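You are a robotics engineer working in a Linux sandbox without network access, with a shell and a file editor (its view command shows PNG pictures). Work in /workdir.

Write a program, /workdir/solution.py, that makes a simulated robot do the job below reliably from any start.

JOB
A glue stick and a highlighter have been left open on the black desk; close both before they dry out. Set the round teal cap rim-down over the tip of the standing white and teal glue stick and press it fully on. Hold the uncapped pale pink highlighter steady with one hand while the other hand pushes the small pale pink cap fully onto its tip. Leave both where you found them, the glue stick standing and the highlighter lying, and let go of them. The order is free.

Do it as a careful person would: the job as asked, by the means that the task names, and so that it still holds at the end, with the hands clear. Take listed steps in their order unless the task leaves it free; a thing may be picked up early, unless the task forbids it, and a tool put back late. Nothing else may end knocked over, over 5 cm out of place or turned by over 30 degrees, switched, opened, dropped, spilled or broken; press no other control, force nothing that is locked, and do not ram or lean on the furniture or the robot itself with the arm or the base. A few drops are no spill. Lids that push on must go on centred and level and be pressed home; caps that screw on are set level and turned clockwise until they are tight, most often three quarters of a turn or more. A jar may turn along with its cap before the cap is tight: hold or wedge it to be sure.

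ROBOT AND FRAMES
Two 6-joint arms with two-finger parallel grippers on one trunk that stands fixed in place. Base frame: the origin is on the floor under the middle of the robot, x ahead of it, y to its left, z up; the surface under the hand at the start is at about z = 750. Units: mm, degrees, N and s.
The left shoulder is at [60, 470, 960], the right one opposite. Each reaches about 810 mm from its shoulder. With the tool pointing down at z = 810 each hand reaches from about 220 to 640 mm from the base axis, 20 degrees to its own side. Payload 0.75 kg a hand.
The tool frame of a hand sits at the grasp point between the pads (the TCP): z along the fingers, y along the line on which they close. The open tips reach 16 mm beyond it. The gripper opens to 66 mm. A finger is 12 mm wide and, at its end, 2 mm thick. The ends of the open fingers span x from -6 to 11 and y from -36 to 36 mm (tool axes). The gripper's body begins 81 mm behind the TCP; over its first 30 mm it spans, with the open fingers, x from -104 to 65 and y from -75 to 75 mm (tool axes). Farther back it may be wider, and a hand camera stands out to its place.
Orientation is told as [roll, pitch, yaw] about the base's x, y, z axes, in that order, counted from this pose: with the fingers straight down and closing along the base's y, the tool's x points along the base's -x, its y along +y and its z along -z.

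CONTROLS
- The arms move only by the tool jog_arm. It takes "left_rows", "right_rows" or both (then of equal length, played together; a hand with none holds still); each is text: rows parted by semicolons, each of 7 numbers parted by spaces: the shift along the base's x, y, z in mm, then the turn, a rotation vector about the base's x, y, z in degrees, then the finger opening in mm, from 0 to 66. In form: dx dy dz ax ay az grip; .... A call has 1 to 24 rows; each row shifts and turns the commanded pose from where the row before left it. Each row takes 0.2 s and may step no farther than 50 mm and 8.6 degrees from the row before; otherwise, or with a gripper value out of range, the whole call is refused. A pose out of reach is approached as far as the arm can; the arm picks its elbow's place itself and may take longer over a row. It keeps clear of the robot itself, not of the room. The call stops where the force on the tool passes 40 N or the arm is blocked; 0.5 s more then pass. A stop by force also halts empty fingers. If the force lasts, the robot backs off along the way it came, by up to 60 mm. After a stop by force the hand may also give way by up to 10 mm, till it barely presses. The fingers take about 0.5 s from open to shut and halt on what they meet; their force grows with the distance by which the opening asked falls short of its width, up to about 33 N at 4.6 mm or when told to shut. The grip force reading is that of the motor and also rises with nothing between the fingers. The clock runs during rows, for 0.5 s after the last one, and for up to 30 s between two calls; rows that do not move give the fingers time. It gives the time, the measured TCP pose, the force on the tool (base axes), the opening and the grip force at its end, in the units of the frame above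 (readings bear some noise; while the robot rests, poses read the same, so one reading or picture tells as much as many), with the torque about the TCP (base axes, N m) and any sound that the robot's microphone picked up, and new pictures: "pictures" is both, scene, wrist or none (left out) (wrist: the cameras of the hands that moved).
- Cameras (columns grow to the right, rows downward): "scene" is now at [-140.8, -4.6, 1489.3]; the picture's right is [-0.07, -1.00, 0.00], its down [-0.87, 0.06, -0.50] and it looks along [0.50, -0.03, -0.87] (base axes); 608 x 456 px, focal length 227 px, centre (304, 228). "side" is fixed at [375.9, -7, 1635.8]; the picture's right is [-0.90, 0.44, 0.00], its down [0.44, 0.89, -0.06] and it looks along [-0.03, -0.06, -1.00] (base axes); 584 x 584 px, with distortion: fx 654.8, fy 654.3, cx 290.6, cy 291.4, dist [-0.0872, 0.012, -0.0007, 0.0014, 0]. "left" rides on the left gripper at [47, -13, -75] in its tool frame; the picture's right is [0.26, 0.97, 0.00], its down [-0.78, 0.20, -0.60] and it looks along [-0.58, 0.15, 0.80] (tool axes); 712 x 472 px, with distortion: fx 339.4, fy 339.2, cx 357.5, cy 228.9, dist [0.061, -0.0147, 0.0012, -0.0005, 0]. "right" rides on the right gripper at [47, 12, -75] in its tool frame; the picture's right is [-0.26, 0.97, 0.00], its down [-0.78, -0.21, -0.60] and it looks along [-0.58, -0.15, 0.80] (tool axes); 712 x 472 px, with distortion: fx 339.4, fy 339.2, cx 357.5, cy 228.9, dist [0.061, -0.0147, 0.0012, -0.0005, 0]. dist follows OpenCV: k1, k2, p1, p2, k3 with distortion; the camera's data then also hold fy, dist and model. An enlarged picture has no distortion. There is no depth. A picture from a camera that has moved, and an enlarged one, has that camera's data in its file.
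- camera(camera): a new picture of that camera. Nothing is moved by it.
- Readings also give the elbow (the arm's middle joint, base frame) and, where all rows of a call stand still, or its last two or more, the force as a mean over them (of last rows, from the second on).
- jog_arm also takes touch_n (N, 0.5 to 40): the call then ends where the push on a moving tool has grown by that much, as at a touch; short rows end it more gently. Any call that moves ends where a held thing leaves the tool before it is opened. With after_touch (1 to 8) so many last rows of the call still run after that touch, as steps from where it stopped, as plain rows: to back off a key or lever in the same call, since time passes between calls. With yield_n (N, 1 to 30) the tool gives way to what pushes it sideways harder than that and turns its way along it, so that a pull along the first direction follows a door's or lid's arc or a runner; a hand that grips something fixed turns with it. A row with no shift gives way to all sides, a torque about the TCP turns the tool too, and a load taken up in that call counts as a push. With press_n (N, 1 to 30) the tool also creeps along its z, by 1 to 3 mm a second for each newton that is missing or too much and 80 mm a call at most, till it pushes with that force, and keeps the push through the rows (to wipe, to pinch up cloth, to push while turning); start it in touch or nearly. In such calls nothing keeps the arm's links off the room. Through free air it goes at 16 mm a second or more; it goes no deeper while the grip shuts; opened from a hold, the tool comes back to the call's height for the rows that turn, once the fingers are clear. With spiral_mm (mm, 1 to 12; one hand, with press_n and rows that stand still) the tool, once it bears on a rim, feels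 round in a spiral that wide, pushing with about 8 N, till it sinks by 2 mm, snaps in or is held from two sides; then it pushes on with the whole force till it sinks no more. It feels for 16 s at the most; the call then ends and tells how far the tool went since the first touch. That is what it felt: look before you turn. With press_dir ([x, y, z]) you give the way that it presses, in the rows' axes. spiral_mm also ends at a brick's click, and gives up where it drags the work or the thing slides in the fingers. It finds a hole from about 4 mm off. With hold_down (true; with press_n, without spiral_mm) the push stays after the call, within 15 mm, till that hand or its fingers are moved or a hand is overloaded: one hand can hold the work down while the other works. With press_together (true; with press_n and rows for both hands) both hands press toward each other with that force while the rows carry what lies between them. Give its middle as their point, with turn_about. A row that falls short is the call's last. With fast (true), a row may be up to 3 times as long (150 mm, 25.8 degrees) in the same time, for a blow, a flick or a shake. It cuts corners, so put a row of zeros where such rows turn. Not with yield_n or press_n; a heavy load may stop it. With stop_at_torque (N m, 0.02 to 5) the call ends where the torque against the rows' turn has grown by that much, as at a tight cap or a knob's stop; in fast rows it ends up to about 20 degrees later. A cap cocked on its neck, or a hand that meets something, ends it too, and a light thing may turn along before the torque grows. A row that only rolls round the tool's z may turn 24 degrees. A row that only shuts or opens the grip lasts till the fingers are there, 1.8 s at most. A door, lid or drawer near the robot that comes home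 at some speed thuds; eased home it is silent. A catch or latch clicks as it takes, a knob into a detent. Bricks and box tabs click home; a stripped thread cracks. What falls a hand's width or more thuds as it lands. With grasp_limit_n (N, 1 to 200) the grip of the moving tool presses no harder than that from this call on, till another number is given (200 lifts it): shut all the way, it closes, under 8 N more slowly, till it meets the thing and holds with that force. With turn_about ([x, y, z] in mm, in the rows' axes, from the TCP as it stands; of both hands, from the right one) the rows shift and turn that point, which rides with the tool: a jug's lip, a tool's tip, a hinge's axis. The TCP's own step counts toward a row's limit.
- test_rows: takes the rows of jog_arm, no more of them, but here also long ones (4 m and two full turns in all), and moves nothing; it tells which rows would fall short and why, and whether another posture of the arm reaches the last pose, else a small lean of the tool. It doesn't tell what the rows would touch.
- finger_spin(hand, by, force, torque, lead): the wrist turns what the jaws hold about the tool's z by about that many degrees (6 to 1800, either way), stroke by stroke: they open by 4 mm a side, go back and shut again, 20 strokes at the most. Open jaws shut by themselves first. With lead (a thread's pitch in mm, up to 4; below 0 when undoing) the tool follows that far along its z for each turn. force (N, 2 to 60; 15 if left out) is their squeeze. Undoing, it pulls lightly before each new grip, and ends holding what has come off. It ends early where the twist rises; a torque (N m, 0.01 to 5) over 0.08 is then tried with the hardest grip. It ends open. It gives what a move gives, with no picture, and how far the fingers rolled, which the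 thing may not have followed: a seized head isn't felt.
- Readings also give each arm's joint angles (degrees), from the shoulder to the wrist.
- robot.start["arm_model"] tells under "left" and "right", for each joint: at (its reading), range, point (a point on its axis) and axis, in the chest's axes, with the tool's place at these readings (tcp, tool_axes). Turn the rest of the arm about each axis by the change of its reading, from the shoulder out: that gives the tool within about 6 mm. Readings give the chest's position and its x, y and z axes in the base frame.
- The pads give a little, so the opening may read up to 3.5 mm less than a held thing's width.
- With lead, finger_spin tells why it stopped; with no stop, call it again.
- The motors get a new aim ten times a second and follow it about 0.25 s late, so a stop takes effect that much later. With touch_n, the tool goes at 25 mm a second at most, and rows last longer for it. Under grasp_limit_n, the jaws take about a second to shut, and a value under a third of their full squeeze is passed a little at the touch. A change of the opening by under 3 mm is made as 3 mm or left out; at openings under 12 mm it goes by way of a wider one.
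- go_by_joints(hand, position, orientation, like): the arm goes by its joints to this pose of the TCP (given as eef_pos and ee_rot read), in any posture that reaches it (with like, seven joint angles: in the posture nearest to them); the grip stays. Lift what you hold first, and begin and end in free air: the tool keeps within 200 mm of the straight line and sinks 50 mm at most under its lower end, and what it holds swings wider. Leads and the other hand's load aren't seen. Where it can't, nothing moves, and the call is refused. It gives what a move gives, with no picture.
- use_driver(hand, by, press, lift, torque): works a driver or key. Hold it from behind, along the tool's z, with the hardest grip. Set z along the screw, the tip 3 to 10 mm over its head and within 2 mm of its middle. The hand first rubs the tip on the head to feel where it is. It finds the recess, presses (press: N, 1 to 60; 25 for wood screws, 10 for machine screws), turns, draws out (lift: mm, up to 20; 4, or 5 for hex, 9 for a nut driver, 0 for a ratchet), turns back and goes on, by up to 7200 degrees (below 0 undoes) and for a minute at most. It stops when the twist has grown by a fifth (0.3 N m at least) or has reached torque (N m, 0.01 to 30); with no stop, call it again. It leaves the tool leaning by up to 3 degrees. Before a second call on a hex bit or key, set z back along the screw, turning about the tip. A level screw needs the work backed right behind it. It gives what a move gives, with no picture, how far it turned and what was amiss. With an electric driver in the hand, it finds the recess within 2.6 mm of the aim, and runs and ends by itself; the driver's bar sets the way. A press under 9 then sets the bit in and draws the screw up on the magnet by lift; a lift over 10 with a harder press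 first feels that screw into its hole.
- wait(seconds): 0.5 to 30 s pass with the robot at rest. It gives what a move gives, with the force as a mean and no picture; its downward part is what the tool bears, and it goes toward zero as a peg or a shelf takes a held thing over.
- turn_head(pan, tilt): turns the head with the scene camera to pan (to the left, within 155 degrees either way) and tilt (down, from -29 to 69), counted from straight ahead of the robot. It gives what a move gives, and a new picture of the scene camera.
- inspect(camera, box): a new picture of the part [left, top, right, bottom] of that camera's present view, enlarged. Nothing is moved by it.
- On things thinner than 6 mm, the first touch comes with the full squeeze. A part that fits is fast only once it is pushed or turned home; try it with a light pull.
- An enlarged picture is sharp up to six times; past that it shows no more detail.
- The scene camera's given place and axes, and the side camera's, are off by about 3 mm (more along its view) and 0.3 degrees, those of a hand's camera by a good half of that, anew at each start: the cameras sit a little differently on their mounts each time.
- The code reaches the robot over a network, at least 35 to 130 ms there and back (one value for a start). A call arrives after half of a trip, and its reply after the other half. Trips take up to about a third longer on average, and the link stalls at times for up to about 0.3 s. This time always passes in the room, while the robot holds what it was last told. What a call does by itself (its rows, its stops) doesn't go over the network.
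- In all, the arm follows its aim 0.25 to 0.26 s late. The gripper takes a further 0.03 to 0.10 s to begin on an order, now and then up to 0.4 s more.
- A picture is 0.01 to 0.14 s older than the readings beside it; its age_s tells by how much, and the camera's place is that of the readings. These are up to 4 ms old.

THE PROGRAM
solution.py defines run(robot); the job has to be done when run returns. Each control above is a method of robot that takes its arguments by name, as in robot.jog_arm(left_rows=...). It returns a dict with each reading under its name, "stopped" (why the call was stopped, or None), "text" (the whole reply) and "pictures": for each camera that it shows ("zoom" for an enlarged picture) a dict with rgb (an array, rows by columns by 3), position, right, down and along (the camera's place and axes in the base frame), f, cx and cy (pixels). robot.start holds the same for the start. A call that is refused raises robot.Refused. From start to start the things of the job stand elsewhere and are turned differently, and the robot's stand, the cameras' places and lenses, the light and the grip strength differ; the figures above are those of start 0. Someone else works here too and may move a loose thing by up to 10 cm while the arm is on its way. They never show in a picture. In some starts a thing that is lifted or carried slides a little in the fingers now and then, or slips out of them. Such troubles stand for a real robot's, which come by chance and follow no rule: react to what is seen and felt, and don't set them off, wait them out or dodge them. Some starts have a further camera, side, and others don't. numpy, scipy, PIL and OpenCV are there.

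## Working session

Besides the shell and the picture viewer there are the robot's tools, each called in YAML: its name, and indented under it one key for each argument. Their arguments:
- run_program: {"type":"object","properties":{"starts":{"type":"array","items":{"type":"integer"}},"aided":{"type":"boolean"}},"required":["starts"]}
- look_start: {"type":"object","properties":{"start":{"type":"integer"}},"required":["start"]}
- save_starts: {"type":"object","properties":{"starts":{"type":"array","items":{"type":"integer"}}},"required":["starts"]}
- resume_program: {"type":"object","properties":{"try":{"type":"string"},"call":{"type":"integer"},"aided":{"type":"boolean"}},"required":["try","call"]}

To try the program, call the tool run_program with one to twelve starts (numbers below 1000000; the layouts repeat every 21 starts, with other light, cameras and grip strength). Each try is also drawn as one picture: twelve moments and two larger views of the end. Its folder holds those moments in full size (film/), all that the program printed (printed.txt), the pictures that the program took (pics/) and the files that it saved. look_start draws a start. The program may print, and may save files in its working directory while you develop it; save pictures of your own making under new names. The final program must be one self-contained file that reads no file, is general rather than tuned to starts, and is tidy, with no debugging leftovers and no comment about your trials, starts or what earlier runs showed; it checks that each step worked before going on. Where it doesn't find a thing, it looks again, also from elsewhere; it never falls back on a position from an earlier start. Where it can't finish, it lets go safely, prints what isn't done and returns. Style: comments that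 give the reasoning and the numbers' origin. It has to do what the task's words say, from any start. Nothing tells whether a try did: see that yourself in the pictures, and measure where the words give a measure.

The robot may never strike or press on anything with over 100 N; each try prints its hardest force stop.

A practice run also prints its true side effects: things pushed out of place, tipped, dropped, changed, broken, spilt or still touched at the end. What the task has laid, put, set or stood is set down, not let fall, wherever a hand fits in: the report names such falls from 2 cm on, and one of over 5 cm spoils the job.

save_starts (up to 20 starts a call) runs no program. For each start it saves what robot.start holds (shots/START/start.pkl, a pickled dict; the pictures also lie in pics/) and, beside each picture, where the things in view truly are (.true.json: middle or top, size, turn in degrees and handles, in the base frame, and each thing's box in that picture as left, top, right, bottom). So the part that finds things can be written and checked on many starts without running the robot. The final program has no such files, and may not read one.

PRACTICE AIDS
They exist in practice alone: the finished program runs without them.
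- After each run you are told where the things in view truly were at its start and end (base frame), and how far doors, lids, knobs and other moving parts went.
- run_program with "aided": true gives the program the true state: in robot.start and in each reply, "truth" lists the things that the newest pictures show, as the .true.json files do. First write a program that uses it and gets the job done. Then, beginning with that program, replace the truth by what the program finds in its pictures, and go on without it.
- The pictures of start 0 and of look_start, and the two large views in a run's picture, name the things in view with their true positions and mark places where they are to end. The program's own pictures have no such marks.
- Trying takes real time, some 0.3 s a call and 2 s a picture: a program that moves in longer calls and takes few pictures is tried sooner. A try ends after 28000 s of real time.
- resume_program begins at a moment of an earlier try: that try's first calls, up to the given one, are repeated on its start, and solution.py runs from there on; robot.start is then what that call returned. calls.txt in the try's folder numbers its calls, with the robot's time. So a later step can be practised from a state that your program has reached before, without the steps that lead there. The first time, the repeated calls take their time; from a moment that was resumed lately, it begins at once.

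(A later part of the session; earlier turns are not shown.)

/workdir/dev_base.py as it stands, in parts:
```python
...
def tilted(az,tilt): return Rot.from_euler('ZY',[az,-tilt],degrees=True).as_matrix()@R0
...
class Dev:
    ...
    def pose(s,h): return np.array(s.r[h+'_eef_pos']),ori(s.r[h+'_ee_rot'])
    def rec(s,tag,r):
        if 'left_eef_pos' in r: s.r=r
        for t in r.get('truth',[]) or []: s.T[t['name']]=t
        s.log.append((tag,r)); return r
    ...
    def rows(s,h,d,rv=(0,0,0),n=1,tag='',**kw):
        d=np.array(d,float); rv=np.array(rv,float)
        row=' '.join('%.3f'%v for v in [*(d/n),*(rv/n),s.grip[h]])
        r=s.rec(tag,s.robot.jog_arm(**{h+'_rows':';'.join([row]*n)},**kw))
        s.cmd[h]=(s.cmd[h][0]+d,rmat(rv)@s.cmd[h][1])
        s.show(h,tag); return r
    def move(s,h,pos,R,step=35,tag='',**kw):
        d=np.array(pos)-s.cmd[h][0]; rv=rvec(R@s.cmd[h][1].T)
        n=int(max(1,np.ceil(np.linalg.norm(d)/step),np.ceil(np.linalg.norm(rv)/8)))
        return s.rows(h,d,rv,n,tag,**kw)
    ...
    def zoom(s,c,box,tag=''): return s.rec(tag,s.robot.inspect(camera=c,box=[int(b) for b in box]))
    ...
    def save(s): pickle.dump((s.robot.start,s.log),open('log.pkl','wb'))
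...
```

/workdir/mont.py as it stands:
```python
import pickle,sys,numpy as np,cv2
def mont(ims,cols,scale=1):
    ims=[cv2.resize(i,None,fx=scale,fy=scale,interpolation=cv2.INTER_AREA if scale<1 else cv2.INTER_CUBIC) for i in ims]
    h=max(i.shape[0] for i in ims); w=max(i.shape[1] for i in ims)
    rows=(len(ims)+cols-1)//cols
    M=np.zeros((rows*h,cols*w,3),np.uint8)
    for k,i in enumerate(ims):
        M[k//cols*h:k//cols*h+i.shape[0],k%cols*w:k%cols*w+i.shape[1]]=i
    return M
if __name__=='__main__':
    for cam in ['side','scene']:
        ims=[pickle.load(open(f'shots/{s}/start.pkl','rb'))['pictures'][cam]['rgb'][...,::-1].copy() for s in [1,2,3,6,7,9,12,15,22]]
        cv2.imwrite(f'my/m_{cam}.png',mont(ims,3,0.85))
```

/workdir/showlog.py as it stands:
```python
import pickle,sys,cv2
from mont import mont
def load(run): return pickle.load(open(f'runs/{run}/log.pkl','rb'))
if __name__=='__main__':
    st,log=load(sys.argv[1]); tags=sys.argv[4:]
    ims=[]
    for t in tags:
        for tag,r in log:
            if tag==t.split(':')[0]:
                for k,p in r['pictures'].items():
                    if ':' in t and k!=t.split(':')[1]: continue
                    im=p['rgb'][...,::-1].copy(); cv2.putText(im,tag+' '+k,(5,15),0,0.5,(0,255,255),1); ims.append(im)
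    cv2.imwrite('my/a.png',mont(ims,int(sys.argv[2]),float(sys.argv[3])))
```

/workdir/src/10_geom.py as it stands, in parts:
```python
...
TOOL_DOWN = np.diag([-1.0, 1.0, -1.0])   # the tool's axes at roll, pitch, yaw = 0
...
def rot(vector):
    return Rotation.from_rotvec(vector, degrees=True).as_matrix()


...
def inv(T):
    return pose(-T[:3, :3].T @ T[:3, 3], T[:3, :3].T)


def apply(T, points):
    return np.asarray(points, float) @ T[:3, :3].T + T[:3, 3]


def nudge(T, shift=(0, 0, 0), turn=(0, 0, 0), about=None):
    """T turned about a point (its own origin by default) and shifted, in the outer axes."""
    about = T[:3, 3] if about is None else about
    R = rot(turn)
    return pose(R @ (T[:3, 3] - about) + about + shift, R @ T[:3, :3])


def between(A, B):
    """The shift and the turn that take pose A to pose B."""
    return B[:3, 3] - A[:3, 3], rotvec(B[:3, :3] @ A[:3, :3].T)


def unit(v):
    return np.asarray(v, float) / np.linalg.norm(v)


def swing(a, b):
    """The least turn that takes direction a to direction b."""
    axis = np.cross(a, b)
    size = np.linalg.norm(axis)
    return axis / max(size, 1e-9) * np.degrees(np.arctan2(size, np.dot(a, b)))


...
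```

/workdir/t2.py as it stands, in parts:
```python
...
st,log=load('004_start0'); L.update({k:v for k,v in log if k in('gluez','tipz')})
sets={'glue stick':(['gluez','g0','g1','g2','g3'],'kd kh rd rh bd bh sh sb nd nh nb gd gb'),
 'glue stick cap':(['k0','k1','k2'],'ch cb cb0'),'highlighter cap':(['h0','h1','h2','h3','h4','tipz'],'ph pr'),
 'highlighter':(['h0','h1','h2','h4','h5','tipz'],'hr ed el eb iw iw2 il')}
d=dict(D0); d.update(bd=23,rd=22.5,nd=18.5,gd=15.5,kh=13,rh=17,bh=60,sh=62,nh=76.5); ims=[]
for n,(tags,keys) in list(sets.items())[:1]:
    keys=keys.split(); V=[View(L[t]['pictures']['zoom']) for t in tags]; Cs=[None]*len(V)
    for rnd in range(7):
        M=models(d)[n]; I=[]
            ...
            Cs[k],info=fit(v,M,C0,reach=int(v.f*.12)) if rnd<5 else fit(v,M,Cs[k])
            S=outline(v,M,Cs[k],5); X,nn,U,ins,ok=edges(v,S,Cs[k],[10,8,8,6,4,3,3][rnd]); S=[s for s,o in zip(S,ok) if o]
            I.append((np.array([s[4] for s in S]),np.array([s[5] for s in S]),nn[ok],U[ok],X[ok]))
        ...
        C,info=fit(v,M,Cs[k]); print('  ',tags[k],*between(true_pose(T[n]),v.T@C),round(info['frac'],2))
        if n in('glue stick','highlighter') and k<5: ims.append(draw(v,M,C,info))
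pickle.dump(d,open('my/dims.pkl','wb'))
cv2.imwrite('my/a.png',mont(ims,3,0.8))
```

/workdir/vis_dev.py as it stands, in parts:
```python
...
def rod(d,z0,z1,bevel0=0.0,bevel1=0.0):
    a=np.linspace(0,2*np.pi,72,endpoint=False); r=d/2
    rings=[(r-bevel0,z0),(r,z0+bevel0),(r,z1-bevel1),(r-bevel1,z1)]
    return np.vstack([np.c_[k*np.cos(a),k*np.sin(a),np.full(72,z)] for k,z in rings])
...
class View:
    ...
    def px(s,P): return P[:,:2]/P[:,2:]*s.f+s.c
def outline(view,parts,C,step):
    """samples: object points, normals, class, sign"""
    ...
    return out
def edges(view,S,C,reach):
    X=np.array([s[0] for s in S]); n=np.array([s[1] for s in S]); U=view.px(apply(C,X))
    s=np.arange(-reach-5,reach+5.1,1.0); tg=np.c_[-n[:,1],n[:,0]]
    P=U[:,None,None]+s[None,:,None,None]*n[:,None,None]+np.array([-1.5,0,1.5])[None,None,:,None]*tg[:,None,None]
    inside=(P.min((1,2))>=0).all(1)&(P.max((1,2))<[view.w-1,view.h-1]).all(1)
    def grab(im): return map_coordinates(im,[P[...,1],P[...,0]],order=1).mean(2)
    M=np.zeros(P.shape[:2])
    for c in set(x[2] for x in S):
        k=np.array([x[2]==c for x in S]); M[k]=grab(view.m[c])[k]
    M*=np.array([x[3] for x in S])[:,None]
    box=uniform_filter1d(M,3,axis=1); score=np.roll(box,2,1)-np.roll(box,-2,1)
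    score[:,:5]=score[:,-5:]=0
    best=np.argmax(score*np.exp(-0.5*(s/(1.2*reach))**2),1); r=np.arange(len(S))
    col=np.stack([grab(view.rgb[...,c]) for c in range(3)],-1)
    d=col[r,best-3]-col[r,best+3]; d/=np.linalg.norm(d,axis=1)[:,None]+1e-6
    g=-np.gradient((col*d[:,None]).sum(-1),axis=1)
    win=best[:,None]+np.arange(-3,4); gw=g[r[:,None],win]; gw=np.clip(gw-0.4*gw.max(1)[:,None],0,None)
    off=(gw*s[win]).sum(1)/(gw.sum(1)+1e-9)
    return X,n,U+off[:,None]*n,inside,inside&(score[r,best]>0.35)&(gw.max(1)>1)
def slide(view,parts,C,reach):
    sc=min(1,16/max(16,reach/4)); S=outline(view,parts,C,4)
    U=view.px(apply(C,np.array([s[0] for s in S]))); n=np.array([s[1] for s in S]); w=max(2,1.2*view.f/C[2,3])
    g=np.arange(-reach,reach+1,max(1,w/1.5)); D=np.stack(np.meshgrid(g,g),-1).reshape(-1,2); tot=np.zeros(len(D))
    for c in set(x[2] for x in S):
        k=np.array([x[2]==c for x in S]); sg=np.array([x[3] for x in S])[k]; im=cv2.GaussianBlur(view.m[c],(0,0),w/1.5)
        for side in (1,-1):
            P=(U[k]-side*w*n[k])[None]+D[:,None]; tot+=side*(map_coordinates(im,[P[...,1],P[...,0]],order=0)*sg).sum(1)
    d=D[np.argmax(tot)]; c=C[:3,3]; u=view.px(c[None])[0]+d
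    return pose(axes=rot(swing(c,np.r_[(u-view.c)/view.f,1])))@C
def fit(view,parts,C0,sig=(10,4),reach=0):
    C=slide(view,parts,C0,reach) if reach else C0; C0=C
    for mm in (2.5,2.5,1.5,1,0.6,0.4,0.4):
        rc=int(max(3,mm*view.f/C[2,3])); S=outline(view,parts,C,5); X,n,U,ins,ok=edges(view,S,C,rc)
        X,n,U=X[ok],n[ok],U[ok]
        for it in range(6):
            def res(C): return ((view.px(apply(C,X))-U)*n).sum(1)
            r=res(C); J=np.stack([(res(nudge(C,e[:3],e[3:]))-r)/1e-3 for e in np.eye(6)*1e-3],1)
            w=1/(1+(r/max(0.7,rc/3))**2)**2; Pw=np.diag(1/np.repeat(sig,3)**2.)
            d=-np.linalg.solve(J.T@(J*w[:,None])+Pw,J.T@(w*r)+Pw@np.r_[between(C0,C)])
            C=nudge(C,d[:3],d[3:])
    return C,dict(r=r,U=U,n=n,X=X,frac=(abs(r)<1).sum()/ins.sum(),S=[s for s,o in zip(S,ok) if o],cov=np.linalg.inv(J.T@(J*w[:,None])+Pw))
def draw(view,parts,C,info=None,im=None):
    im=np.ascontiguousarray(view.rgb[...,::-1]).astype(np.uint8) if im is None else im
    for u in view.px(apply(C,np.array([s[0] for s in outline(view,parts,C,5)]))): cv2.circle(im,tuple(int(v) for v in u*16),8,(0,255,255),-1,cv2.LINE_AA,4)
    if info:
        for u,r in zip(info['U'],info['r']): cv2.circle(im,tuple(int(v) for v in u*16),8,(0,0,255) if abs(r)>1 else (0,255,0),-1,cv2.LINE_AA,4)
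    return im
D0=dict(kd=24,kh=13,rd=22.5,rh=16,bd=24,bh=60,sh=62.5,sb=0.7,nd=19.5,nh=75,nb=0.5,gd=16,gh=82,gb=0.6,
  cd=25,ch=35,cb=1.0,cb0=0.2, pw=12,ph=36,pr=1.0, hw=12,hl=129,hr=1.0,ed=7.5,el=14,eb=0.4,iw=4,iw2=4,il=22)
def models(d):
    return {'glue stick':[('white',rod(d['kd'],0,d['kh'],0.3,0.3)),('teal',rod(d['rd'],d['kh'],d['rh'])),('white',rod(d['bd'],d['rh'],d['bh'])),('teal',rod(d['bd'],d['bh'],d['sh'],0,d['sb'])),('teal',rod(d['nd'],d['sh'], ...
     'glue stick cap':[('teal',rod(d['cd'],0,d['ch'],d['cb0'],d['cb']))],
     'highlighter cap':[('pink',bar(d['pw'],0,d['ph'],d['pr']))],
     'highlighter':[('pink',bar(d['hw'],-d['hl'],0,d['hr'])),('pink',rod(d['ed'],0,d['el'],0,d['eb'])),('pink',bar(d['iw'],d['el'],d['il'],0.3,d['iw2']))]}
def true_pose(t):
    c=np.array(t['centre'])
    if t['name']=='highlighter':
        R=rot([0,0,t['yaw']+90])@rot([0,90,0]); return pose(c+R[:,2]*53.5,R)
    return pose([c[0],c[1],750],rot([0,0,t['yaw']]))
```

View /workdir/my/a.png

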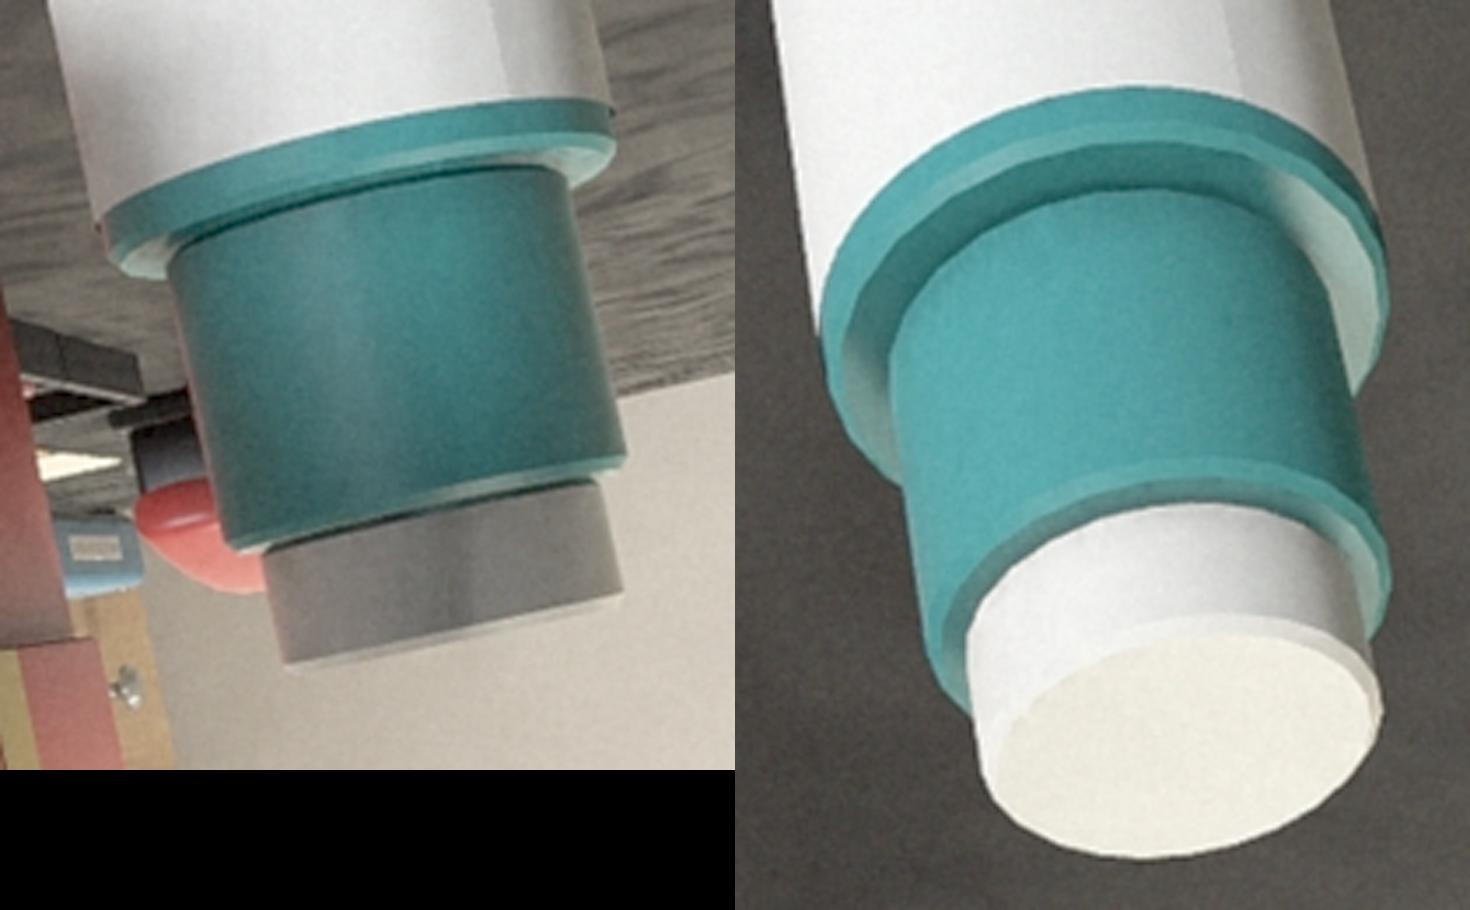

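```bash
cd /workdir; python3 - <<'E'
s=open('vis_dev.py').read()
i=s.index('def edges'); j=s.index('def slide')
s=s[:i]+'''def edges(view,S,C,reach):
    X=np.array([s[0] for s in S]); n=np.array([s[1] for s in S]); U=view.px(apply(C,X))
    s=np.arange(-reach-7,reach+7.1,1.0); tg=np.c_[-n[:,1],n[:,0]]; r=np.arange(len(S))
    P=U[:,None,None]+s[None,:,None,None]*n[:,None,None]+np.array([-1.5,0,1.5])[None,None,:,None]*tg[:,None,None]
    inside=(P.min((1,2))>=0).all(1)&(P.max((1,2))<[view.w-1,view.h-1]).all(1)
    def grab(im): return map_coordinates(im,[P[...,1],P[...,0]],order=1).mean(2)
    M=np.zeros(P.shape[:2])
    for c in set(x[2] for x in S):
        k=np.array([x[2]==c for x in S]); M[k]=grab(view.m[c])[k]
    sg=np.array([x[3] for x in S])[:,None]
    def side(sign): return np.where(sg>0,[np.roll(M,sign*k,1) for k in range(2,7)],[np.roll(M,-sign*k,1) for k in range(2,7)])
    own=side(1).max(0); other=side(-1)[:3].mean(0)
    col=np.stack([grab(view.rgb[...,c]) for c in range(3)],-1)
    D=np.roll(col,1,1)-np.roll(col,-1,1); g=np.linalg.norm(D,axis=2)
    score=g/(g+25)*own*(1-0.75*other)*(g>=np.roll(g,1,1))*(g>=np.roll(g,-1,1))
    score[:,:7]=score[:,-7:]=0
    best=np.clip(np.argmax(score*np.exp(-0.5*(s/(1.2*reach))**2),1),3,None)
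    win=best[:,None]+np.arange(-2,3); gw=(D[r[:,None],win]*D[r,best][:,None]).sum(-1); gw=np.clip(gw-0.4*gw[:,2:3],0,None)
    off=(gw*s[win]).sum(1)/(gw.sum(1)+1e-9)
    return X,n,U+off[:,None]*n,inside,inside&(score[r,best]>0.1)
'''+s[j:]
s=s.replace("('teal',rod(d['bd'],d['bh'],d['sh'],0,d['sb']))","('teal',rod(d['sd'],d['bh'],d['sh'],0,d['sb']))").replace("D0=dict(","D0=dict(sd=23,")
s=s.replace("pr=1.0, hw=12,hl=129,hr=1.0,ed=7.5,el=14,eb=0.4,iw=4,iw2=4","pr=1.3, hw=12,hl=129,hr=1.3,ed=7.0,el=14,eb=0.4,iw=2,iw2=4")
open('vis_dev.py','w').write(s)
s=open('t2.py').read()
s=s.replace("'kd kh rd rh bd bh sh sb nd nh nb gd gb'","'kd kh rd rh bd bh sd sh sb nd nh nb gd gh gb'").replace("d.update(bd=23,rd=22.5,nd=18.5,gd=15.5,kh=13,rh=17,bh=60,sh=62,nh=76.5)","d.update(bd=23.5,rd=23,nd=18.3,gd=15.5,kh=15.2,rh=19,bh=58,sh=60.5,nh=73.3,gh=78.8,ch=34.5,cb0=0.05)").replace("*10]]","*100]]").replace("list(sets.items())[:1]","sets.items()").replace("in('glue stick','highlighter')","=='glue stick'")
open('t2.py','w').write(s)
E
python3 t2.py
```

```text
glue stick {'kd': 24.0, 'kh': 15.23, 'rd': 22.85, 'rh': 19.02, 'bd': 23.54, 'bh': 57.29, 'sd': 23.3, 'sh': 58.01, 'sb': -0.34, 'nd': 18.17, 'nh': 73.14, 'nb': 0.84, 'gd': 15.36, 'gh': 78.42, 'gb': 0.33} 0.21508496016151069
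   gluez [ 0.28 -4.3   7.33] [ 0.35 -1.34  0.96] 0.89
   g0 [0.44 0.58 7.21] [ 0.64 -1.21  5.15] 0.89
   g1 [-3.   -1.48  6.42] [-0.25  0.15 -1.53] 0.9
   g2 [-10.6   -3.51   3.9 ] [0.24 0.62 8.69] 0.91
   g3 [-10.54  -7.65   3.31] [-1.08  1.23  2.39] 0.81
glue stick cap {'ch': 34.56, 'cb': 1.08, 'cb0': 0.09} 0.09995223305657097
   k0 [ 4.45  9.73 -7.76] [-1.34  6.    6.33] 1.0
   k1 [ 3.92  2.8  -6.42] [-3.25  6.43  0.01] 1.0
   k2 [ 2.09  8.83 -4.4 ] [-0.85  5.36 -0.87] 1.0
highlighter cap {'ph': 35.67, 'pr': 1.31} 0.10353105105037674
   h0 [-9.69 -6.93 -0.93] [-1.11  1.5   0.63] 1.0
   h1 [-7.82 -5.74 -1.27] [-0.89  1.07  0.5 ] 1.0
   h2 [-6.47 -5.07 -3.21] [-0.96  0.87  0.3 ] 0.99
   h3 [-8.5  -0.59 -0.2 ] [0.08 0.93 1.12] 0.98
   h4 [-6.27 -6.33 -3.86] [-1.26  0.97  0.36] 0.97
   tipz [ 0.75  3.33 -1.18] [ 1.08 -0.92  0.5 ] 1.0
highlighter {'hr': 1.29, 'ed': 7.04, 'el': 13.88, 'eb': 0.39, 'iw': 1.99, 'iw2': 4.0, 'il': 22.0} 0.0755462045131483
   h0 [-9.64 -7.56 -0.91] [-1.45  1.76  0.72] 1.0
   h1 [-7.56 -6.26 -1.96] [-1.34  1.4   0.54] 1.0
   h2 [-6.16 -5.53 -3.53] [-1.19  0.99  0.33] 1.0
   h4 [-5.98 -6.77 -4.2 ] [-1.5   0.96  0.28] 1.0
   h5 [-10.74  -2.63  -0.51] [-0.82  0.91  1.11] 1.0
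   tipz [ 1.25  2.72 -1.96] [ 1.07 -0.35  0.35] 1.0
```

View /workdir/my/a.png

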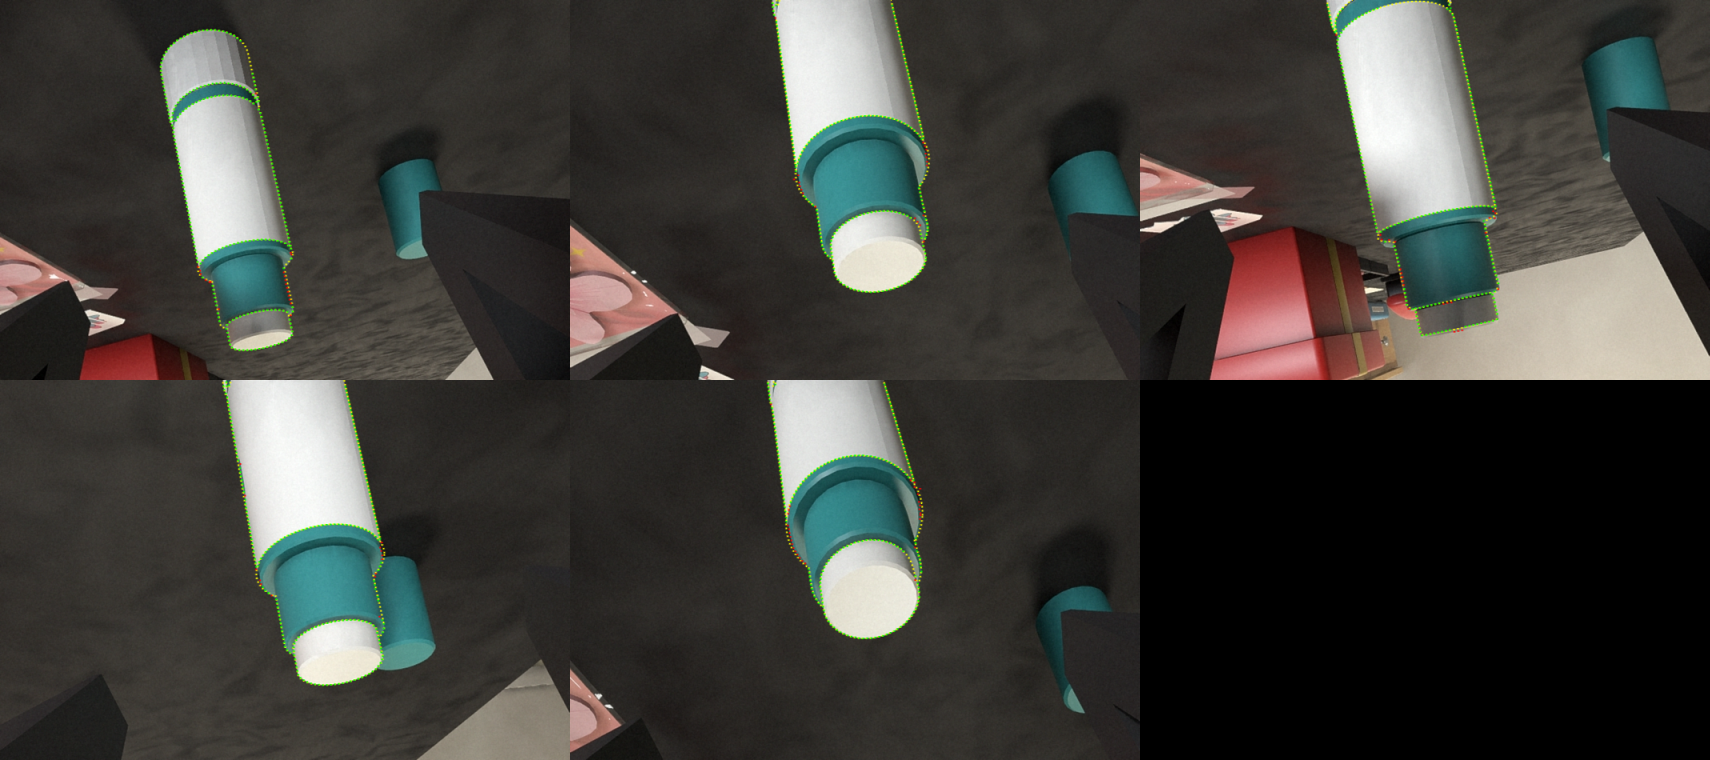

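```bash
cd /workdir; python3 - <<'E'
s=open('t2.py').read()
s=s.replace("'kd kh rd rh bd bh sd sh sb nd nh nb gd gh gb'","'kd kh rd rh bd bh sd sh nd nh gd gb'").replace("d.update(bd=23.5,rd=23,nd=18.3,gd=15.5,kh=15.2,rh=19,bh=58,sh=60.5,nh=73.3,gh=78.8,","d.update(kd=25.1,bd=24.6,rd=24,sd=24,nd=19,gd=16,kh=16,rh=20,bh=60,sh=62.3,sb=0.6,nb=0.6,nh=76.4,gh=82,").replace(",[(dd['kd']-24)*100]]","]").replace("sets.items()","list(sets.items())[:1]").replace("[10,8,8,6,4,3,3]","[4,4,3,3,3,3,3]").replace("range(7)","range(3)")
s=s.replace("ims.append(draw(v,M,C,info))","ims.append(draw(v,M,C,info)[100:450,200:520])").replace("mont(ims,3,0.8)","mont(ims,3,1.5)")
open('t2.py','w').write(s)
E
python3 t2.py
```

```text
glue stick {'kd': 25.17, 'kh': 15.83, 'rd': 23.86, 'rh': 19.81, 'bd': 24.65, 'bh': 59.82, 'sd': 24.37, 'sh': 61.68, 'nd': 19.01, 'nh': 76.44, 'gd': 16.11, 'gb': 0.35} 0.23014341893096407
   gluez [ 5.25 -0.82  2.45] [ 0.28 -1.18 -0.54] 0.9
   g0 [3.71 2.95 1.03] [ 0.62 -1.07  1.45] 0.92
   g1 [1.38 1.87 3.  ] [ -0.4    0.3  -10.73] 0.9
   g2 [-8.61  0.99 -1.82] [0.05 0.71 4.14] 0.93
   g3 [-8.36 -5.68 -4.26] [-1.27  1.43  1.33] 0.91
```

View /workdir/my/a.png

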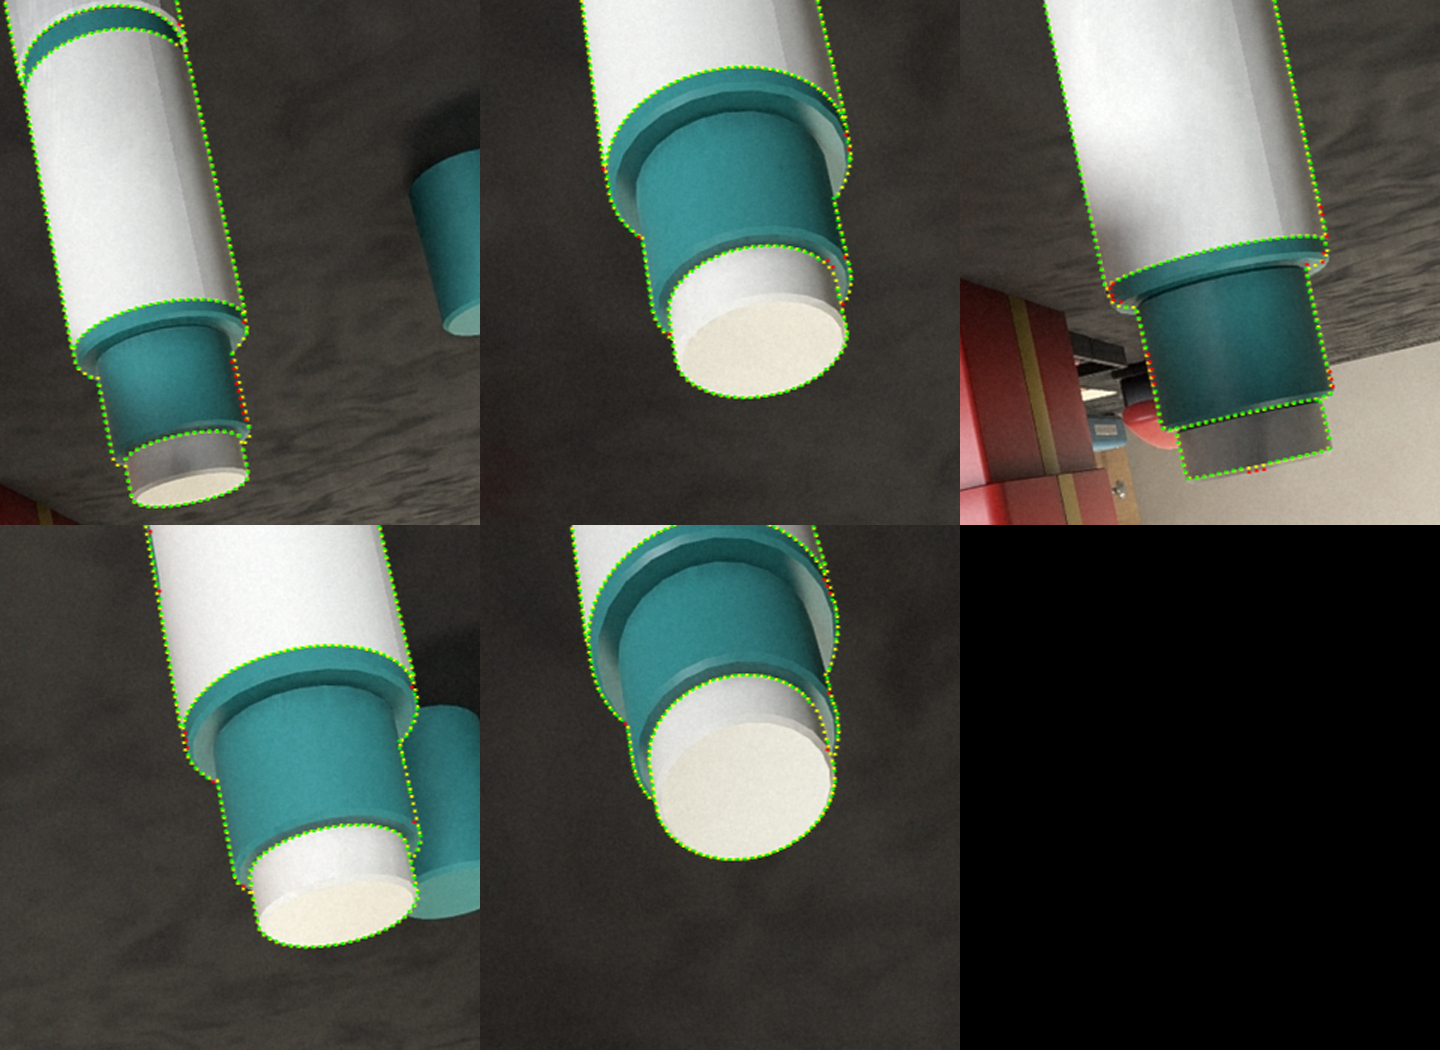

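```bash
cd /workdir; python3 - <<'E'
s=open('vis_dev.py').read()
i=s.index('D0=dict'); j=s.index('cd=25')
s=s[:i]+"D0=dict(kd=25.15,kh=15.8,rd=23.9,rh=19.8,bd=24.65,bh=59.8,sd=24.3,sh=61.8,sb=0.6,nd=19,nh=76.4,nb=0.6,gd=16.1,gh=82,gb=0.35,\n  "+s[j:].replace('ch=35,cb=1.0,cb0=0.2','ch=34.56,cb=1.08,cb0=0.1').replace('ph=36','ph=35.7').replace('ed=7.0,el=14','ed=7.04,el=13.9')
open('vis_dev.py','w').write(s)
E
cat > exp.py <<'E'
def run(robot):
    D=Dev(robot); T=D.T
    D.show=lambda h,tag='':None
    def shot(tag):
        D.zoom('right',[150,0,560,272],tag); D.log[-1][1]['read']=D.r
    try:
        D.move('left',[300,300,1000],tilted(0,0))
        c=np.array(T['highlighter cap']['centre']); P=c+[-25,5,50]
        D.move('right',P+[0,0,90],tilted(45,0))
        D.move('right',P,tilted(45,0)); shot('t0')
        for t in (20,35,20,0,20,30):
            D.move('right',P,tilted(45,t)); shot('t%d'%t)
        D.rec('',robot.wait(seconds=10)); shot('wait')
        u=np.array([.707,.707,0]); v=np.array([-.707,.707,0]); z=np.array([0,0,1.])
        for nm,e in (('u',u),('v',v),('z',z)):
            for sg in (1,1,1,-1,-1,-1,-1):
                D.rows('right',e*sg*(4 if nm!='z' else 6)); shot('%s%+d'%(nm,sg))
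    finally: D.save()
E
cat dev_base.py exp.py > solution.py
cat > t3.py <<'E'
from vis_dev import *
from showlog import load
import sys
np.set_printoptions(precision=2,suppress=True,linewidth=170)
st,log=load(sys.argv[1]); T={t['name']:t for t in st['truth']}; M=models(D0); n='highlighter'; W0=true_pose(T[n]); Q=rot([0,0,-45])
for tag,r in log:
    if 'read' not in r: continue
    v=View(r['pictures']['zoom']); C,info=fit(v,M[n],inv(v.T)@W0,reach=int(v.f*.12)); C,info=fit(v,M[n],C)
    rd=r['read']; A=pose(rd['right_eef_pos'],Rotation.from_euler('xyz',rd['right_ee_rot'],degrees=True).as_matrix()@TOOL_DOWN)
    B=W0@inv(C)@inv(v.T)@A; d,w=between(A,B)
    print('%5s'%tag,'read',Q@(A[:3,3]-W0[:3,3]),'true-read',Q@d,Q@w,'%.2f'%info['frac'],rd['right_joint angles'])
E
```

```text
(no output)
```

run_program:
  starts: [2]
  aided: true

```text
start 2: the program ran to its end; ended at 39 s after 60 calls; force stops 0; side effects: none; picture: runs/007_start2/film.png
truly, at the start (base frame, mm): glue stick middle [570.0, -66.0, 791.0], turned -123.0 degrees; highlighter middle [364.0, -116.0, 756.0], turned -45.0 degrees; highlighter cap middle [417.0, -106.0, 768.0], turned -135.0 degrees; review notepad middle [478.0, -340.0, 752.0], turned -134.0 degrees; glue stick cap middle [523.0, 42.0, 767.0], turned -135.0 degrees; bead bracelet middle [556.0, -236.0, 755.0], turned -135.0 degrees; flower ruler middle [548.0, -302.0, 751.0], turned -134.0 degrees; chilli sticker sheet middle [402.0, -430.0, 750.0], its own corners [[381.0, -324.0, 750.0], [295.0, -413.0, 751.0], [424.0, -537.0, 750.0], [510.0, -448.0, 750.0]], 100% lying open; reading sticker middle [610.0, -194.0, 750.0], turned -135.0 degrees; bouquet sticker middle [608.0, -277.0, 750.0], turned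 -135.0 degrees; tube cap middle [387.0, -492.0, 764.0], turned 42.0 degrees; dark rose sticker middle [576.0, -384.0, 750.0], turned -135.0 degrees; cushion sticker middle [547.0, -422.0, 750.0], turned -135.0 degrees; eye patch sachet middle [307.0, -498.0, 754.0], turned -130.0 degrees; library card sticker middle [648.0, -239.0, 750.0], turned -135.0 degrees; blossom note pack middle [662.0, -140.0, 751.0], turned -135.0 degrees
truly, at the end (base frame, mm): glue stick middle [570.0, -66.0, 791.0], turned -123.0 degrees; highlighter middle [364.0, -116.0, 756.0], turned -45.0 degrees; highlighter cap middle [417.0, -106.0, 768.0], turned -135.0 degrees; glue stick cap middle [523.0, 42.0, 767.0], turned -135.0 degrees; bead bracelet middle [556.0, -236.0, 755.0], turned -135.0 degrees; reading sticker middle [610.0, -194.0, 750.0], turned -135.0 degrees; review notepad middle [478.0, -340.0, 752.0], turned -134.0 degrees; flower ruler middle [548.0, -302.0, 751.0], turned -134.0 degrees; blossom note pack middle [662.0, -140.0, 751.0], turned -135.0 degrees; bouquet sticker middle [608.0, -277.0, 750.0], turned -135.0 degrees; library card sticker middle [648.0, -239.0, 750.0], turned -135.0 degrees; coffee sticker middle [705.0, -181.0, 751.0], turned -135.0 degrees; chilli sticker sheet middle [402.0, -430.0, 750.0], its own corners [[381.0, -324.0, 750.0], [295.0, -413.0, 751.0], [424.0, -537.0, 750.0], [510.0, -448.0, 750.0]], 100% lying open; torn sticker middle [719.0, -51.0, 750.0], turned -123.0 degrees; dark rose sticker middle [576.0, -384.0, 750.0], turned -135.0 degrees; potion sticker middle [702.0, -256.0, 750.0], turned -135.0 degrees
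```

```bash
cd /workdir; python3 t3.py 007_start2
```

```text
   t0 read [-24.16  -9.69  69.2 ] true-read [ 46.7    1.02 -60.67] [-7.75 -6.47  7.68] 0.34 [47.8, 37.0, 0.0, 80.5, 0.6, 62.2, 2.5]
  t20 read [-28.61 -10.89  48.5 ] true-read [ 30.23   8.65 -23.44] [-5.71 -8.4   9.79] 0.44 [47.9, 30.0, 0.0, 100.6, -0.2, 31.5, 3.0]
  t35 read [-28.89 -10.89  49.9 ] true-read [ 8.78 16.49 -4.82] [-0.98 -1.01  9.63] 0.93 [48.5, 26.6, 0.0, 113.0, -11.8, 7.7, 14.8]
  t20 read [-28.61  -9.19  63.9 ] true-read [ 4.29 11.21 -1.53] [-5.29 -0.38  9.12] 1.00 [48.3, 27.4, 0.0, 102.3, -1.1, 30.1, 3.9]
   t0 read [-28.4   -8.41  63.  ] true-read [ 42.06   2.21 -36.3 ] [-8.92 -4.37  8.79] 0.22 [47.9, 36.8, 0.0, 82.3, 0.8, 60.6, 2.4]
  t20 read [-28.82 -10.25  48.7 ] true-read [-5.13  4.99 -1.73] [ 2.69 -2.46  9.26] 0.78 [48.1, 30.0, 0.0, 100.6, -0.8, 31.6, 3.7]
  t30 read [-28.61 -10.32  49.6 ] true-read [-1.32  9.52 -3.07] [ 4.44 -4.72  9.62] 0.82 [48.3, 27.2, 0.0, 109.3, -3.4, 15.4, 6.1]
 wait read [-30.24 -10.11  51.  ] true-read [ 5.67 15.09 -4.28] [-3.41 -1.68  9.71] 0.93 [48.3, 26.8, 0.0, 109.9, -3.7, 14.9, 6.2]
  u+1 read [-28.47 -10.04  52.1 ] true-read [ 1.04  8.88 -3.86] [ 4.64 -2.91  9.56] 0.78 [48.4, 26.8, 0.0, 109.6, -3.8, 15.0, 6.3]
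  u+1 read [-21.96  -9.48  57.8 ] true-read [ 3.11  8.47 -5.01] [ 4.23 -0.82  9.39] 0.66 [48.4, 26.8, 0.0, 108.4, -3.4, 15.5, 6.0]
  u+1 read [-16.73  -8.91  62.4 ] true-read [ 3.44 18.63 -1.69] [-7.12 -0.27  9.41] 0.97 [48.4, 26.8, 0.0, 107.4, -3.4, 16.0, 6.0]
  u-1 read [-16.59  -8.91  62.5 ] true-read [ 3.44 18.3  -1.84] [-6.85 -0.58  9.44] 0.91 [48.4, 26.8, 0.0, 107.4, -3.3, 16.1, 5.9]
  u-1 read [-22.25  -9.48  57.5 ] true-read [ 6.09 14.89 -4.65] [-3.7  -1.68  9.58] 0.94 [48.4, 26.8, 0.0, 108.4, -3.4, 15.6, 5.9]
  u-1 read [-26.77  -9.9   53.9 ] true-read [ 3.75 17.91 -2.03] [-6.49 -0.55  9.62] 0.98 [48.4, 26.8, 0.0, 109.3, -3.7, 15.2, 6.3]
  u-1 read [-32.71 -10.04  49.8 ] true-read [ 0.08  8.49 -2.99] [ 5.58 -2.43  9.57] 0.77 [48.3, 26.6, 0.0, 110.4, -3.6, 14.7, 6.2]
  v+1 read [-32.99  -7.07  50.  ] true-read [-8.94  9.87 -5.34] [ 3.58 -1.59  9.59] 0.69 [48.8, 26.6, 0.0, 110.5, -4.9, 14.6, 8.0]
  v+1 read [-33.28  -2.83  50.3 ] true-read [-5.13  9.24 -6.8 ] [ 3.55 -1.79  9.66] 0.69 [49.4, 26.6, 0.0, 110.5, -6.1, 14.6, 9.7]
  v+1 read [-33.42   0.71  50.5 ] true-read [ 4.88 17.14 -2.73] [-5.2  -0.87  9.77] 0.98 [50.0, 26.5, 0.0, 110.6, -7.2, 14.6, 11.2]
  v-1 read [-33.49  -0.49  50.5 ] true-read [-7.7   9.23 -7.51] [ 3.56 -1.69  9.65] 0.69 [49.8, 26.5, 0.0, 110.6, -6.5, 14.6, 10.1]
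  v-1 read [-33.35  -4.31  50.4 ] true-read [ 3.84 18.1  -2.18] [-6.37 -0.54  9.7 ] 0.98 [49.2, 26.5, 0.0, 110.6, -5.3, 14.6, 8.5]
  v-1 read [-33.28  -8.77  50.3 ] true-read [ 0.83  8.01 -3.94] [ 6.21 -1.85  9.59] 0.75 [48.6, 26.5, 0.0, 110.6, -4.0, 14.6, 6.7]
  v-1 read [-32.36 -12.66  50.5 ] true-read [ 3.26 17.98 -1.6 ] [-5.88 -0.26  9.63] 1.00 [47.9, 26.5, 0.0, 110.6, -2.7, 14.4, 4.8]
  z+1 read [-33.06 -13.08  53.9 ] true-read [ 3.53 17.81 -1.95] [-6.08 -0.33  9.6 ] 1.00 [47.9, 26.0, 0.0, 110.6, -2.7, 14.9, 4.9]
  z+1 read [-33.21 -13.36  59.9 ] true-read [ 8.1  15.7  -2.09] [-4.45 -1.15  9.53] 0.83 [47.9, 25.1, 0.0, 110.6, -2.5, 15.8, 4.8]
  z+1 read [-34.69 -13.29  64.5 ] true-read [ 4.15 16.41 -2.38] [-5.76 -0.43  9.5 ] 1.00 [47.9, 24.4, 0.0, 110.6, -2.2, 16.8, 4.4]
  z-1 read [-33.56 -13.01  65.3 ] true-read [-4.89  7.82 -0.3 ] [ 2.37 -1.67  9.4 ] 0.77 [47.9, 24.4, 0.0, 110.6, -2.2, 16.4, 4.3]
  z-1 read [-30.8  -13.08  66.7 ] true-read [-0.58  9.31 -1.91] [ 1.3  -1.81  9.33] 0.75 [47.9, 24.3, 0.0, 110.6, -2.5, 15.5, 4.6]
  z-1 read [-28.19 -12.87  67.6 ] true-read [ 3.54 17.78 -1.31] [-6.07 -0.27  9.36] 1.00 [47.9, 24.4, 0.0, 110.7, -2.6, 14.6, 4.7]
  z-1 read [-27.83 -12.66  62.4 ] true-read [-5.04  8.57 -0.54] [ 3.25 -2.51  9.39] 0.75 [47.9, 25.2, 0.0, 110.7, -2.5, 13.7, 4.5]
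```

```bash
cd /workdir; python3 - <<'E'
s=open('vis_dev.py').read()
i=s.index('def slide'); j=s.index('def draw')
s=s[:i]+'''def slide(view,parts,C,reach):
    w=max(2,1.5*view.f/C[2,3]); g=np.arange(-reach,reach+1,max(1,w/1.2)); D=np.stack(np.meshgrid(g,g),-1).reshape(-1,2)
    soft={c:cv2.GaussianBlur(m,(0,0),w/1.5) for c,m in view.m.items()}; best=(-1e9,)
    for spin in (0,-5,5,-10,10):
        B=nudge(C,turn=unit(C[:3,3])*spin); S=outline(view,parts,B,max(3,w))
        U=view.px(apply(B,np.array([s[0] for s in S]))); n=np.array([s[1] for s in S]); tot=np.zeros(len(D))
        for c in set(x[2] for x in S):
            k=np.array([x[2]==c for x in S]); sg=np.array([x[3] for x in S])[k]
            for side in (1,-1):
                P=(U[k]-side*w*n[k])[None]+D[:,None]; tot+=side*(map_coordinates(soft[c],[P[...,1],P[...,0]],order=0)*sg).sum(1)
        if tot.max()>best[0]: best=(tot.max(),B,D[np.argmax(tot)])
    _,B,d=best; c=C[:3,3]; u=view.px(c[None])[0]+d
    return pose(axes=rot(swing(c,np.r_[(u-view.c)/view.f,1])))@B
def refine(view,parts,C,C0,sig,sched):
    for mm in sched:
        rc=int(max(3,mm*view.f/C[2,3])); S=outline(view,parts,C,5); X,n,U,ins,ok=edges(view,S,C,rc)
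        X,n,U=X[ok],n[ok],U[ok]; sp=max(0.7,rc/3)
        for it in range(5):
            def res(C): return ((view.px(apply(C,X))-U)*n).sum(1)
            r=res(C); J=np.stack([(res(nudge(C,e[:3],e[3:]))-r)/1e-3 for e in np.eye(6)*1e-3],1)
            w=1/(1+(r/sp)**2)**2/(2*sp)**2; Pw=np.diag(1/np.repeat(sig,3)**2.)
            d=-np.linalg.solve(J.T@(J*w[:,None])+Pw,J.T@(w*r)+Pw@np.r_[between(C0,C)])
            C=nudge(C,d[:3],d[3:])
    return C,dict(r=r,U=U,n=n,X=X,frac=(1/(1+r**2)).sum()/ins.sum(),cov=np.linalg.inv(J.T@(J*w[:,None])+Pw))
def fit(view,parts,C0,sig=(15,6),reach=0):
    C=slide(view,parts,C0,reach) if reach else C0; C0=C
    best=refine(view,parts,C,C0,sig,(4,4,2.5,1.5,1,0.6,0.4,0.4) if reach else (1.5,1,0.6,0.4,0.4))
    if reach:
        C=best[0]
        for roll in (-10,10):
            t=refine(view,parts,nudge(C,turn=C[:3,2]*roll),C0,sig,(1.5,1,0.6,0.4,0.4))
            if t[1]['frac']>best[1]['frac']: best=t
    return best
'''+s[j:]
open('vis_dev.py','w').write(s)
E
sed -i 's/f\*.12/f*.2/' t3.py; time python3 t3.py 007_start2
```

```text
   t0 read [-24.16  -9.69  69.2 ] true-read [ 1.56  4.17 -1.34] [-6.65 -0.62  8.2 ] 0.88 [47.8, 37.0, 0.0, 80.5, 0.6, 62.2, 2.5]
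  t20 read [-28.61 -10.89  48.5 ] true-read [-5.56  8.93 -2.27] [-2.22 -1.16  9.3 ] 0.78 [47.9, 30.0, 0.0, 100.6, -0.2, 31.5, 3.0]
  t35 read [-28.89 -10.89  49.9 ] true-read [ 8.6  17.15 -4.92] [-1.9  -1.04  9.66] 0.90 [48.5, 26.6, 0.0, 113.0, -11.8, 7.7, 14.8]
  t20 read [-28.61  -9.19  63.9 ] true-read [ 4.08 11.54 -1.22] [-5.57 -0.29  9.12] 0.94 [48.3, 27.4, 0.0, 102.3, -1.1, 30.1, 3.9]
   t0 read [-28.4   -8.41  63.  ] true-read [ 4.64  3.85 -2.07] [-6.11 -0.44  8.35] 0.98 [47.9, 36.8, 0.0, 82.3, 0.8, 60.6, 2.4]
  t20 read [-28.82 -10.25  48.7 ] true-read [ 4.14 11.37 -1.91] [-5.63 -0.37  9.29] 0.95 [48.1, 30.0, 0.0, 100.6, -0.8, 31.6, 3.7]
  t30 read [-28.61 -10.32  49.6 ] true-read [-1.01 14.03 -3.68] [-1.58 -2.63  9.7 ] 0.76 [48.3, 27.2, 0.0, 109.3, -3.4, 15.4, 6.1]
 wait read [-30.24 -10.11  51.  ] true-read [ 3.1  18.18 -1.66] [-6.69 -0.52  9.7 ] 0.91 [48.3, 26.8, 0.0, 109.9, -3.7, 14.9, 6.2]
  u+1 read [-28.47 -10.04  52.1 ] true-read [-2.31 13.92 -4.33] [-1.87 -1.8   9.66] 0.72 [48.4, 26.8, 0.0, 109.6, -3.8, 15.0, 6.3]
  u+1 read [-21.96  -9.48  57.8 ] true-read [-9.42 11.35 -4.31] [ 0.71 -2.65  9.56] 0.59 [48.4, 26.8, 0.0, 108.4, -3.4, 15.5, 6.0]
  u+1 read [-16.73  -8.91  62.4 ] true-read [ 3.47 18.58 -1.78] [-7.08 -0.32  9.41] 0.94 [48.4, 26.8, 0.0, 107.4, -3.4, 16.0, 6.0]
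  u-1 read [-16.59  -8.91  62.5 ] true-read [-6.07 13.48 -5.36] [-2.38  0.15  9.27] 0.50 [48.4, 26.8, 0.0, 107.4, -3.3, 16.1, 5.9]
  u-1 read [-22.25  -9.48  57.5 ] true-read [ 3.46 18.47 -1.55] [-7.01 -0.33  9.52] 0.93 [48.4, 26.8, 0.0, 108.4, -3.4, 15.6, 5.9]
  u-1 read [-26.77  -9.9   53.9 ] true-read [ 3.37 18.2  -1.72] [-6.76 -0.47  9.62] 0.92 [48.4, 26.8, 0.0, 109.3, -3.7, 15.2, 6.3]
  u-1 read [-32.71 -10.04  49.8 ] true-read [ 2.99 17.97 -2.01] [-6.45 -0.68  9.75] 0.93 [48.3, 26.6, 0.0, 110.4, -3.6, 14.7, 6.2]
  v+1 read [-32.99  -7.07  50.  ] true-read [-9.92 12.04 -5.6 ] [ 0.53 -1.08  9.62] 0.68 [48.8, 26.6, 0.0, 110.5, -4.9, 14.6, 8.0]
  v+1 read [-33.28  -2.83  50.3 ] true-read [-7.57 11.27 -7.39] [ 0.58 -1.48  9.69] 0.67 [49.4, 26.6, 0.0, 110.5, -6.1, 14.6, 9.7]
  v+1 read [-33.42   0.71  50.5 ] true-read [ 3.19 18.98 -1.87] [-6.95 -0.52  9.76] 0.96 [50.0, 26.5, 0.0, 110.6, -7.2, 14.6, 11.2]
  v-1 read [-33.49  -0.49  50.5 ] true-read [-8.27 10.9  -7.18] [ 1.28 -1.5   9.69] 0.68 [49.8, 26.5, 0.0, 110.6, -6.5, 14.6, 10.1]
  v-1 read [-33.35  -4.31  50.4 ] true-read [-5.85 11.71 -6.66] [ 0.71 -1.38  9.65] 0.68 [49.2, 26.5, 0.0, 110.6, -5.3, 14.6, 8.5]
  v-1 read [-33.28  -8.77  50.3 ] true-read [-6.96 12.13 -4.84] [ 0.72 -1.04  9.62] 0.69 [48.6, 26.5, 0.0, 110.6, -4.0, 14.6, 6.7]
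  v-1 read [-32.36 -12.66  50.5 ] true-read [ 3.27 17.97 -1.63] [-5.87 -0.27  9.63] 0.98 [47.9, 26.5, 0.0, 110.6, -2.7, 14.4, 4.8]
  z+1 read [-33.06 -13.08  53.9 ] true-read [ 3.51 17.83 -1.94] [-6.1  -0.33  9.6 ] 0.98 [47.9, 26.0, 0.0, 110.6, -2.7, 14.9, 4.9]
  z+1 read [-33.21 -13.36  59.9 ] true-read [ 3.67 17.25 -1.93] [-6.   -0.38  9.51] 0.97 [47.9, 25.1, 0.0, 110.6, -2.5, 15.8, 4.8]
  z+1 read [-34.69 -13.29  64.5 ] true-read [ 3.9  17.06 -2.09] [-6.35 -0.3   9.5 ] 0.99 [47.9, 24.4, 0.0, 110.6, -2.2, 16.8, 4.4]
  z-1 read [-33.56 -13.01  65.3 ] true-read [-2.8   9.32 -1.75] [ 1.15 -1.48  9.41] 0.76 [47.9, 24.4, 0.0, 110.6, -2.2, 16.4, 4.3]
  z-1 read [-30.8  -13.08  66.7 ] true-read [-10.17  10.36  -2.13] [ 0.37 -1.46  9.4 ] 0.65 [47.9, 24.3, 0.0, 110.6, -2.5, 15.5, 4.6]
  z-1 read [-28.19 -12.87  67.6 ] true-read [ 3.4  18.03 -1.09] [-6.26 -0.18  9.35] 0.98 [47.9, 24.4, 0.0, 110.7, -2.6, 14.6, 4.7]
  z-1 read [-27.83 -12.66  62.4 ] true-read [-5.31 13.41 -1.83] [-1.32 -0.94  9.48] 0.71 [47.9, 25.2, 0.0, 110.7, -2.5, 13.7, 4.5]
real	0m6.985s
user	0m7.061s
sys	0m0.095s
```

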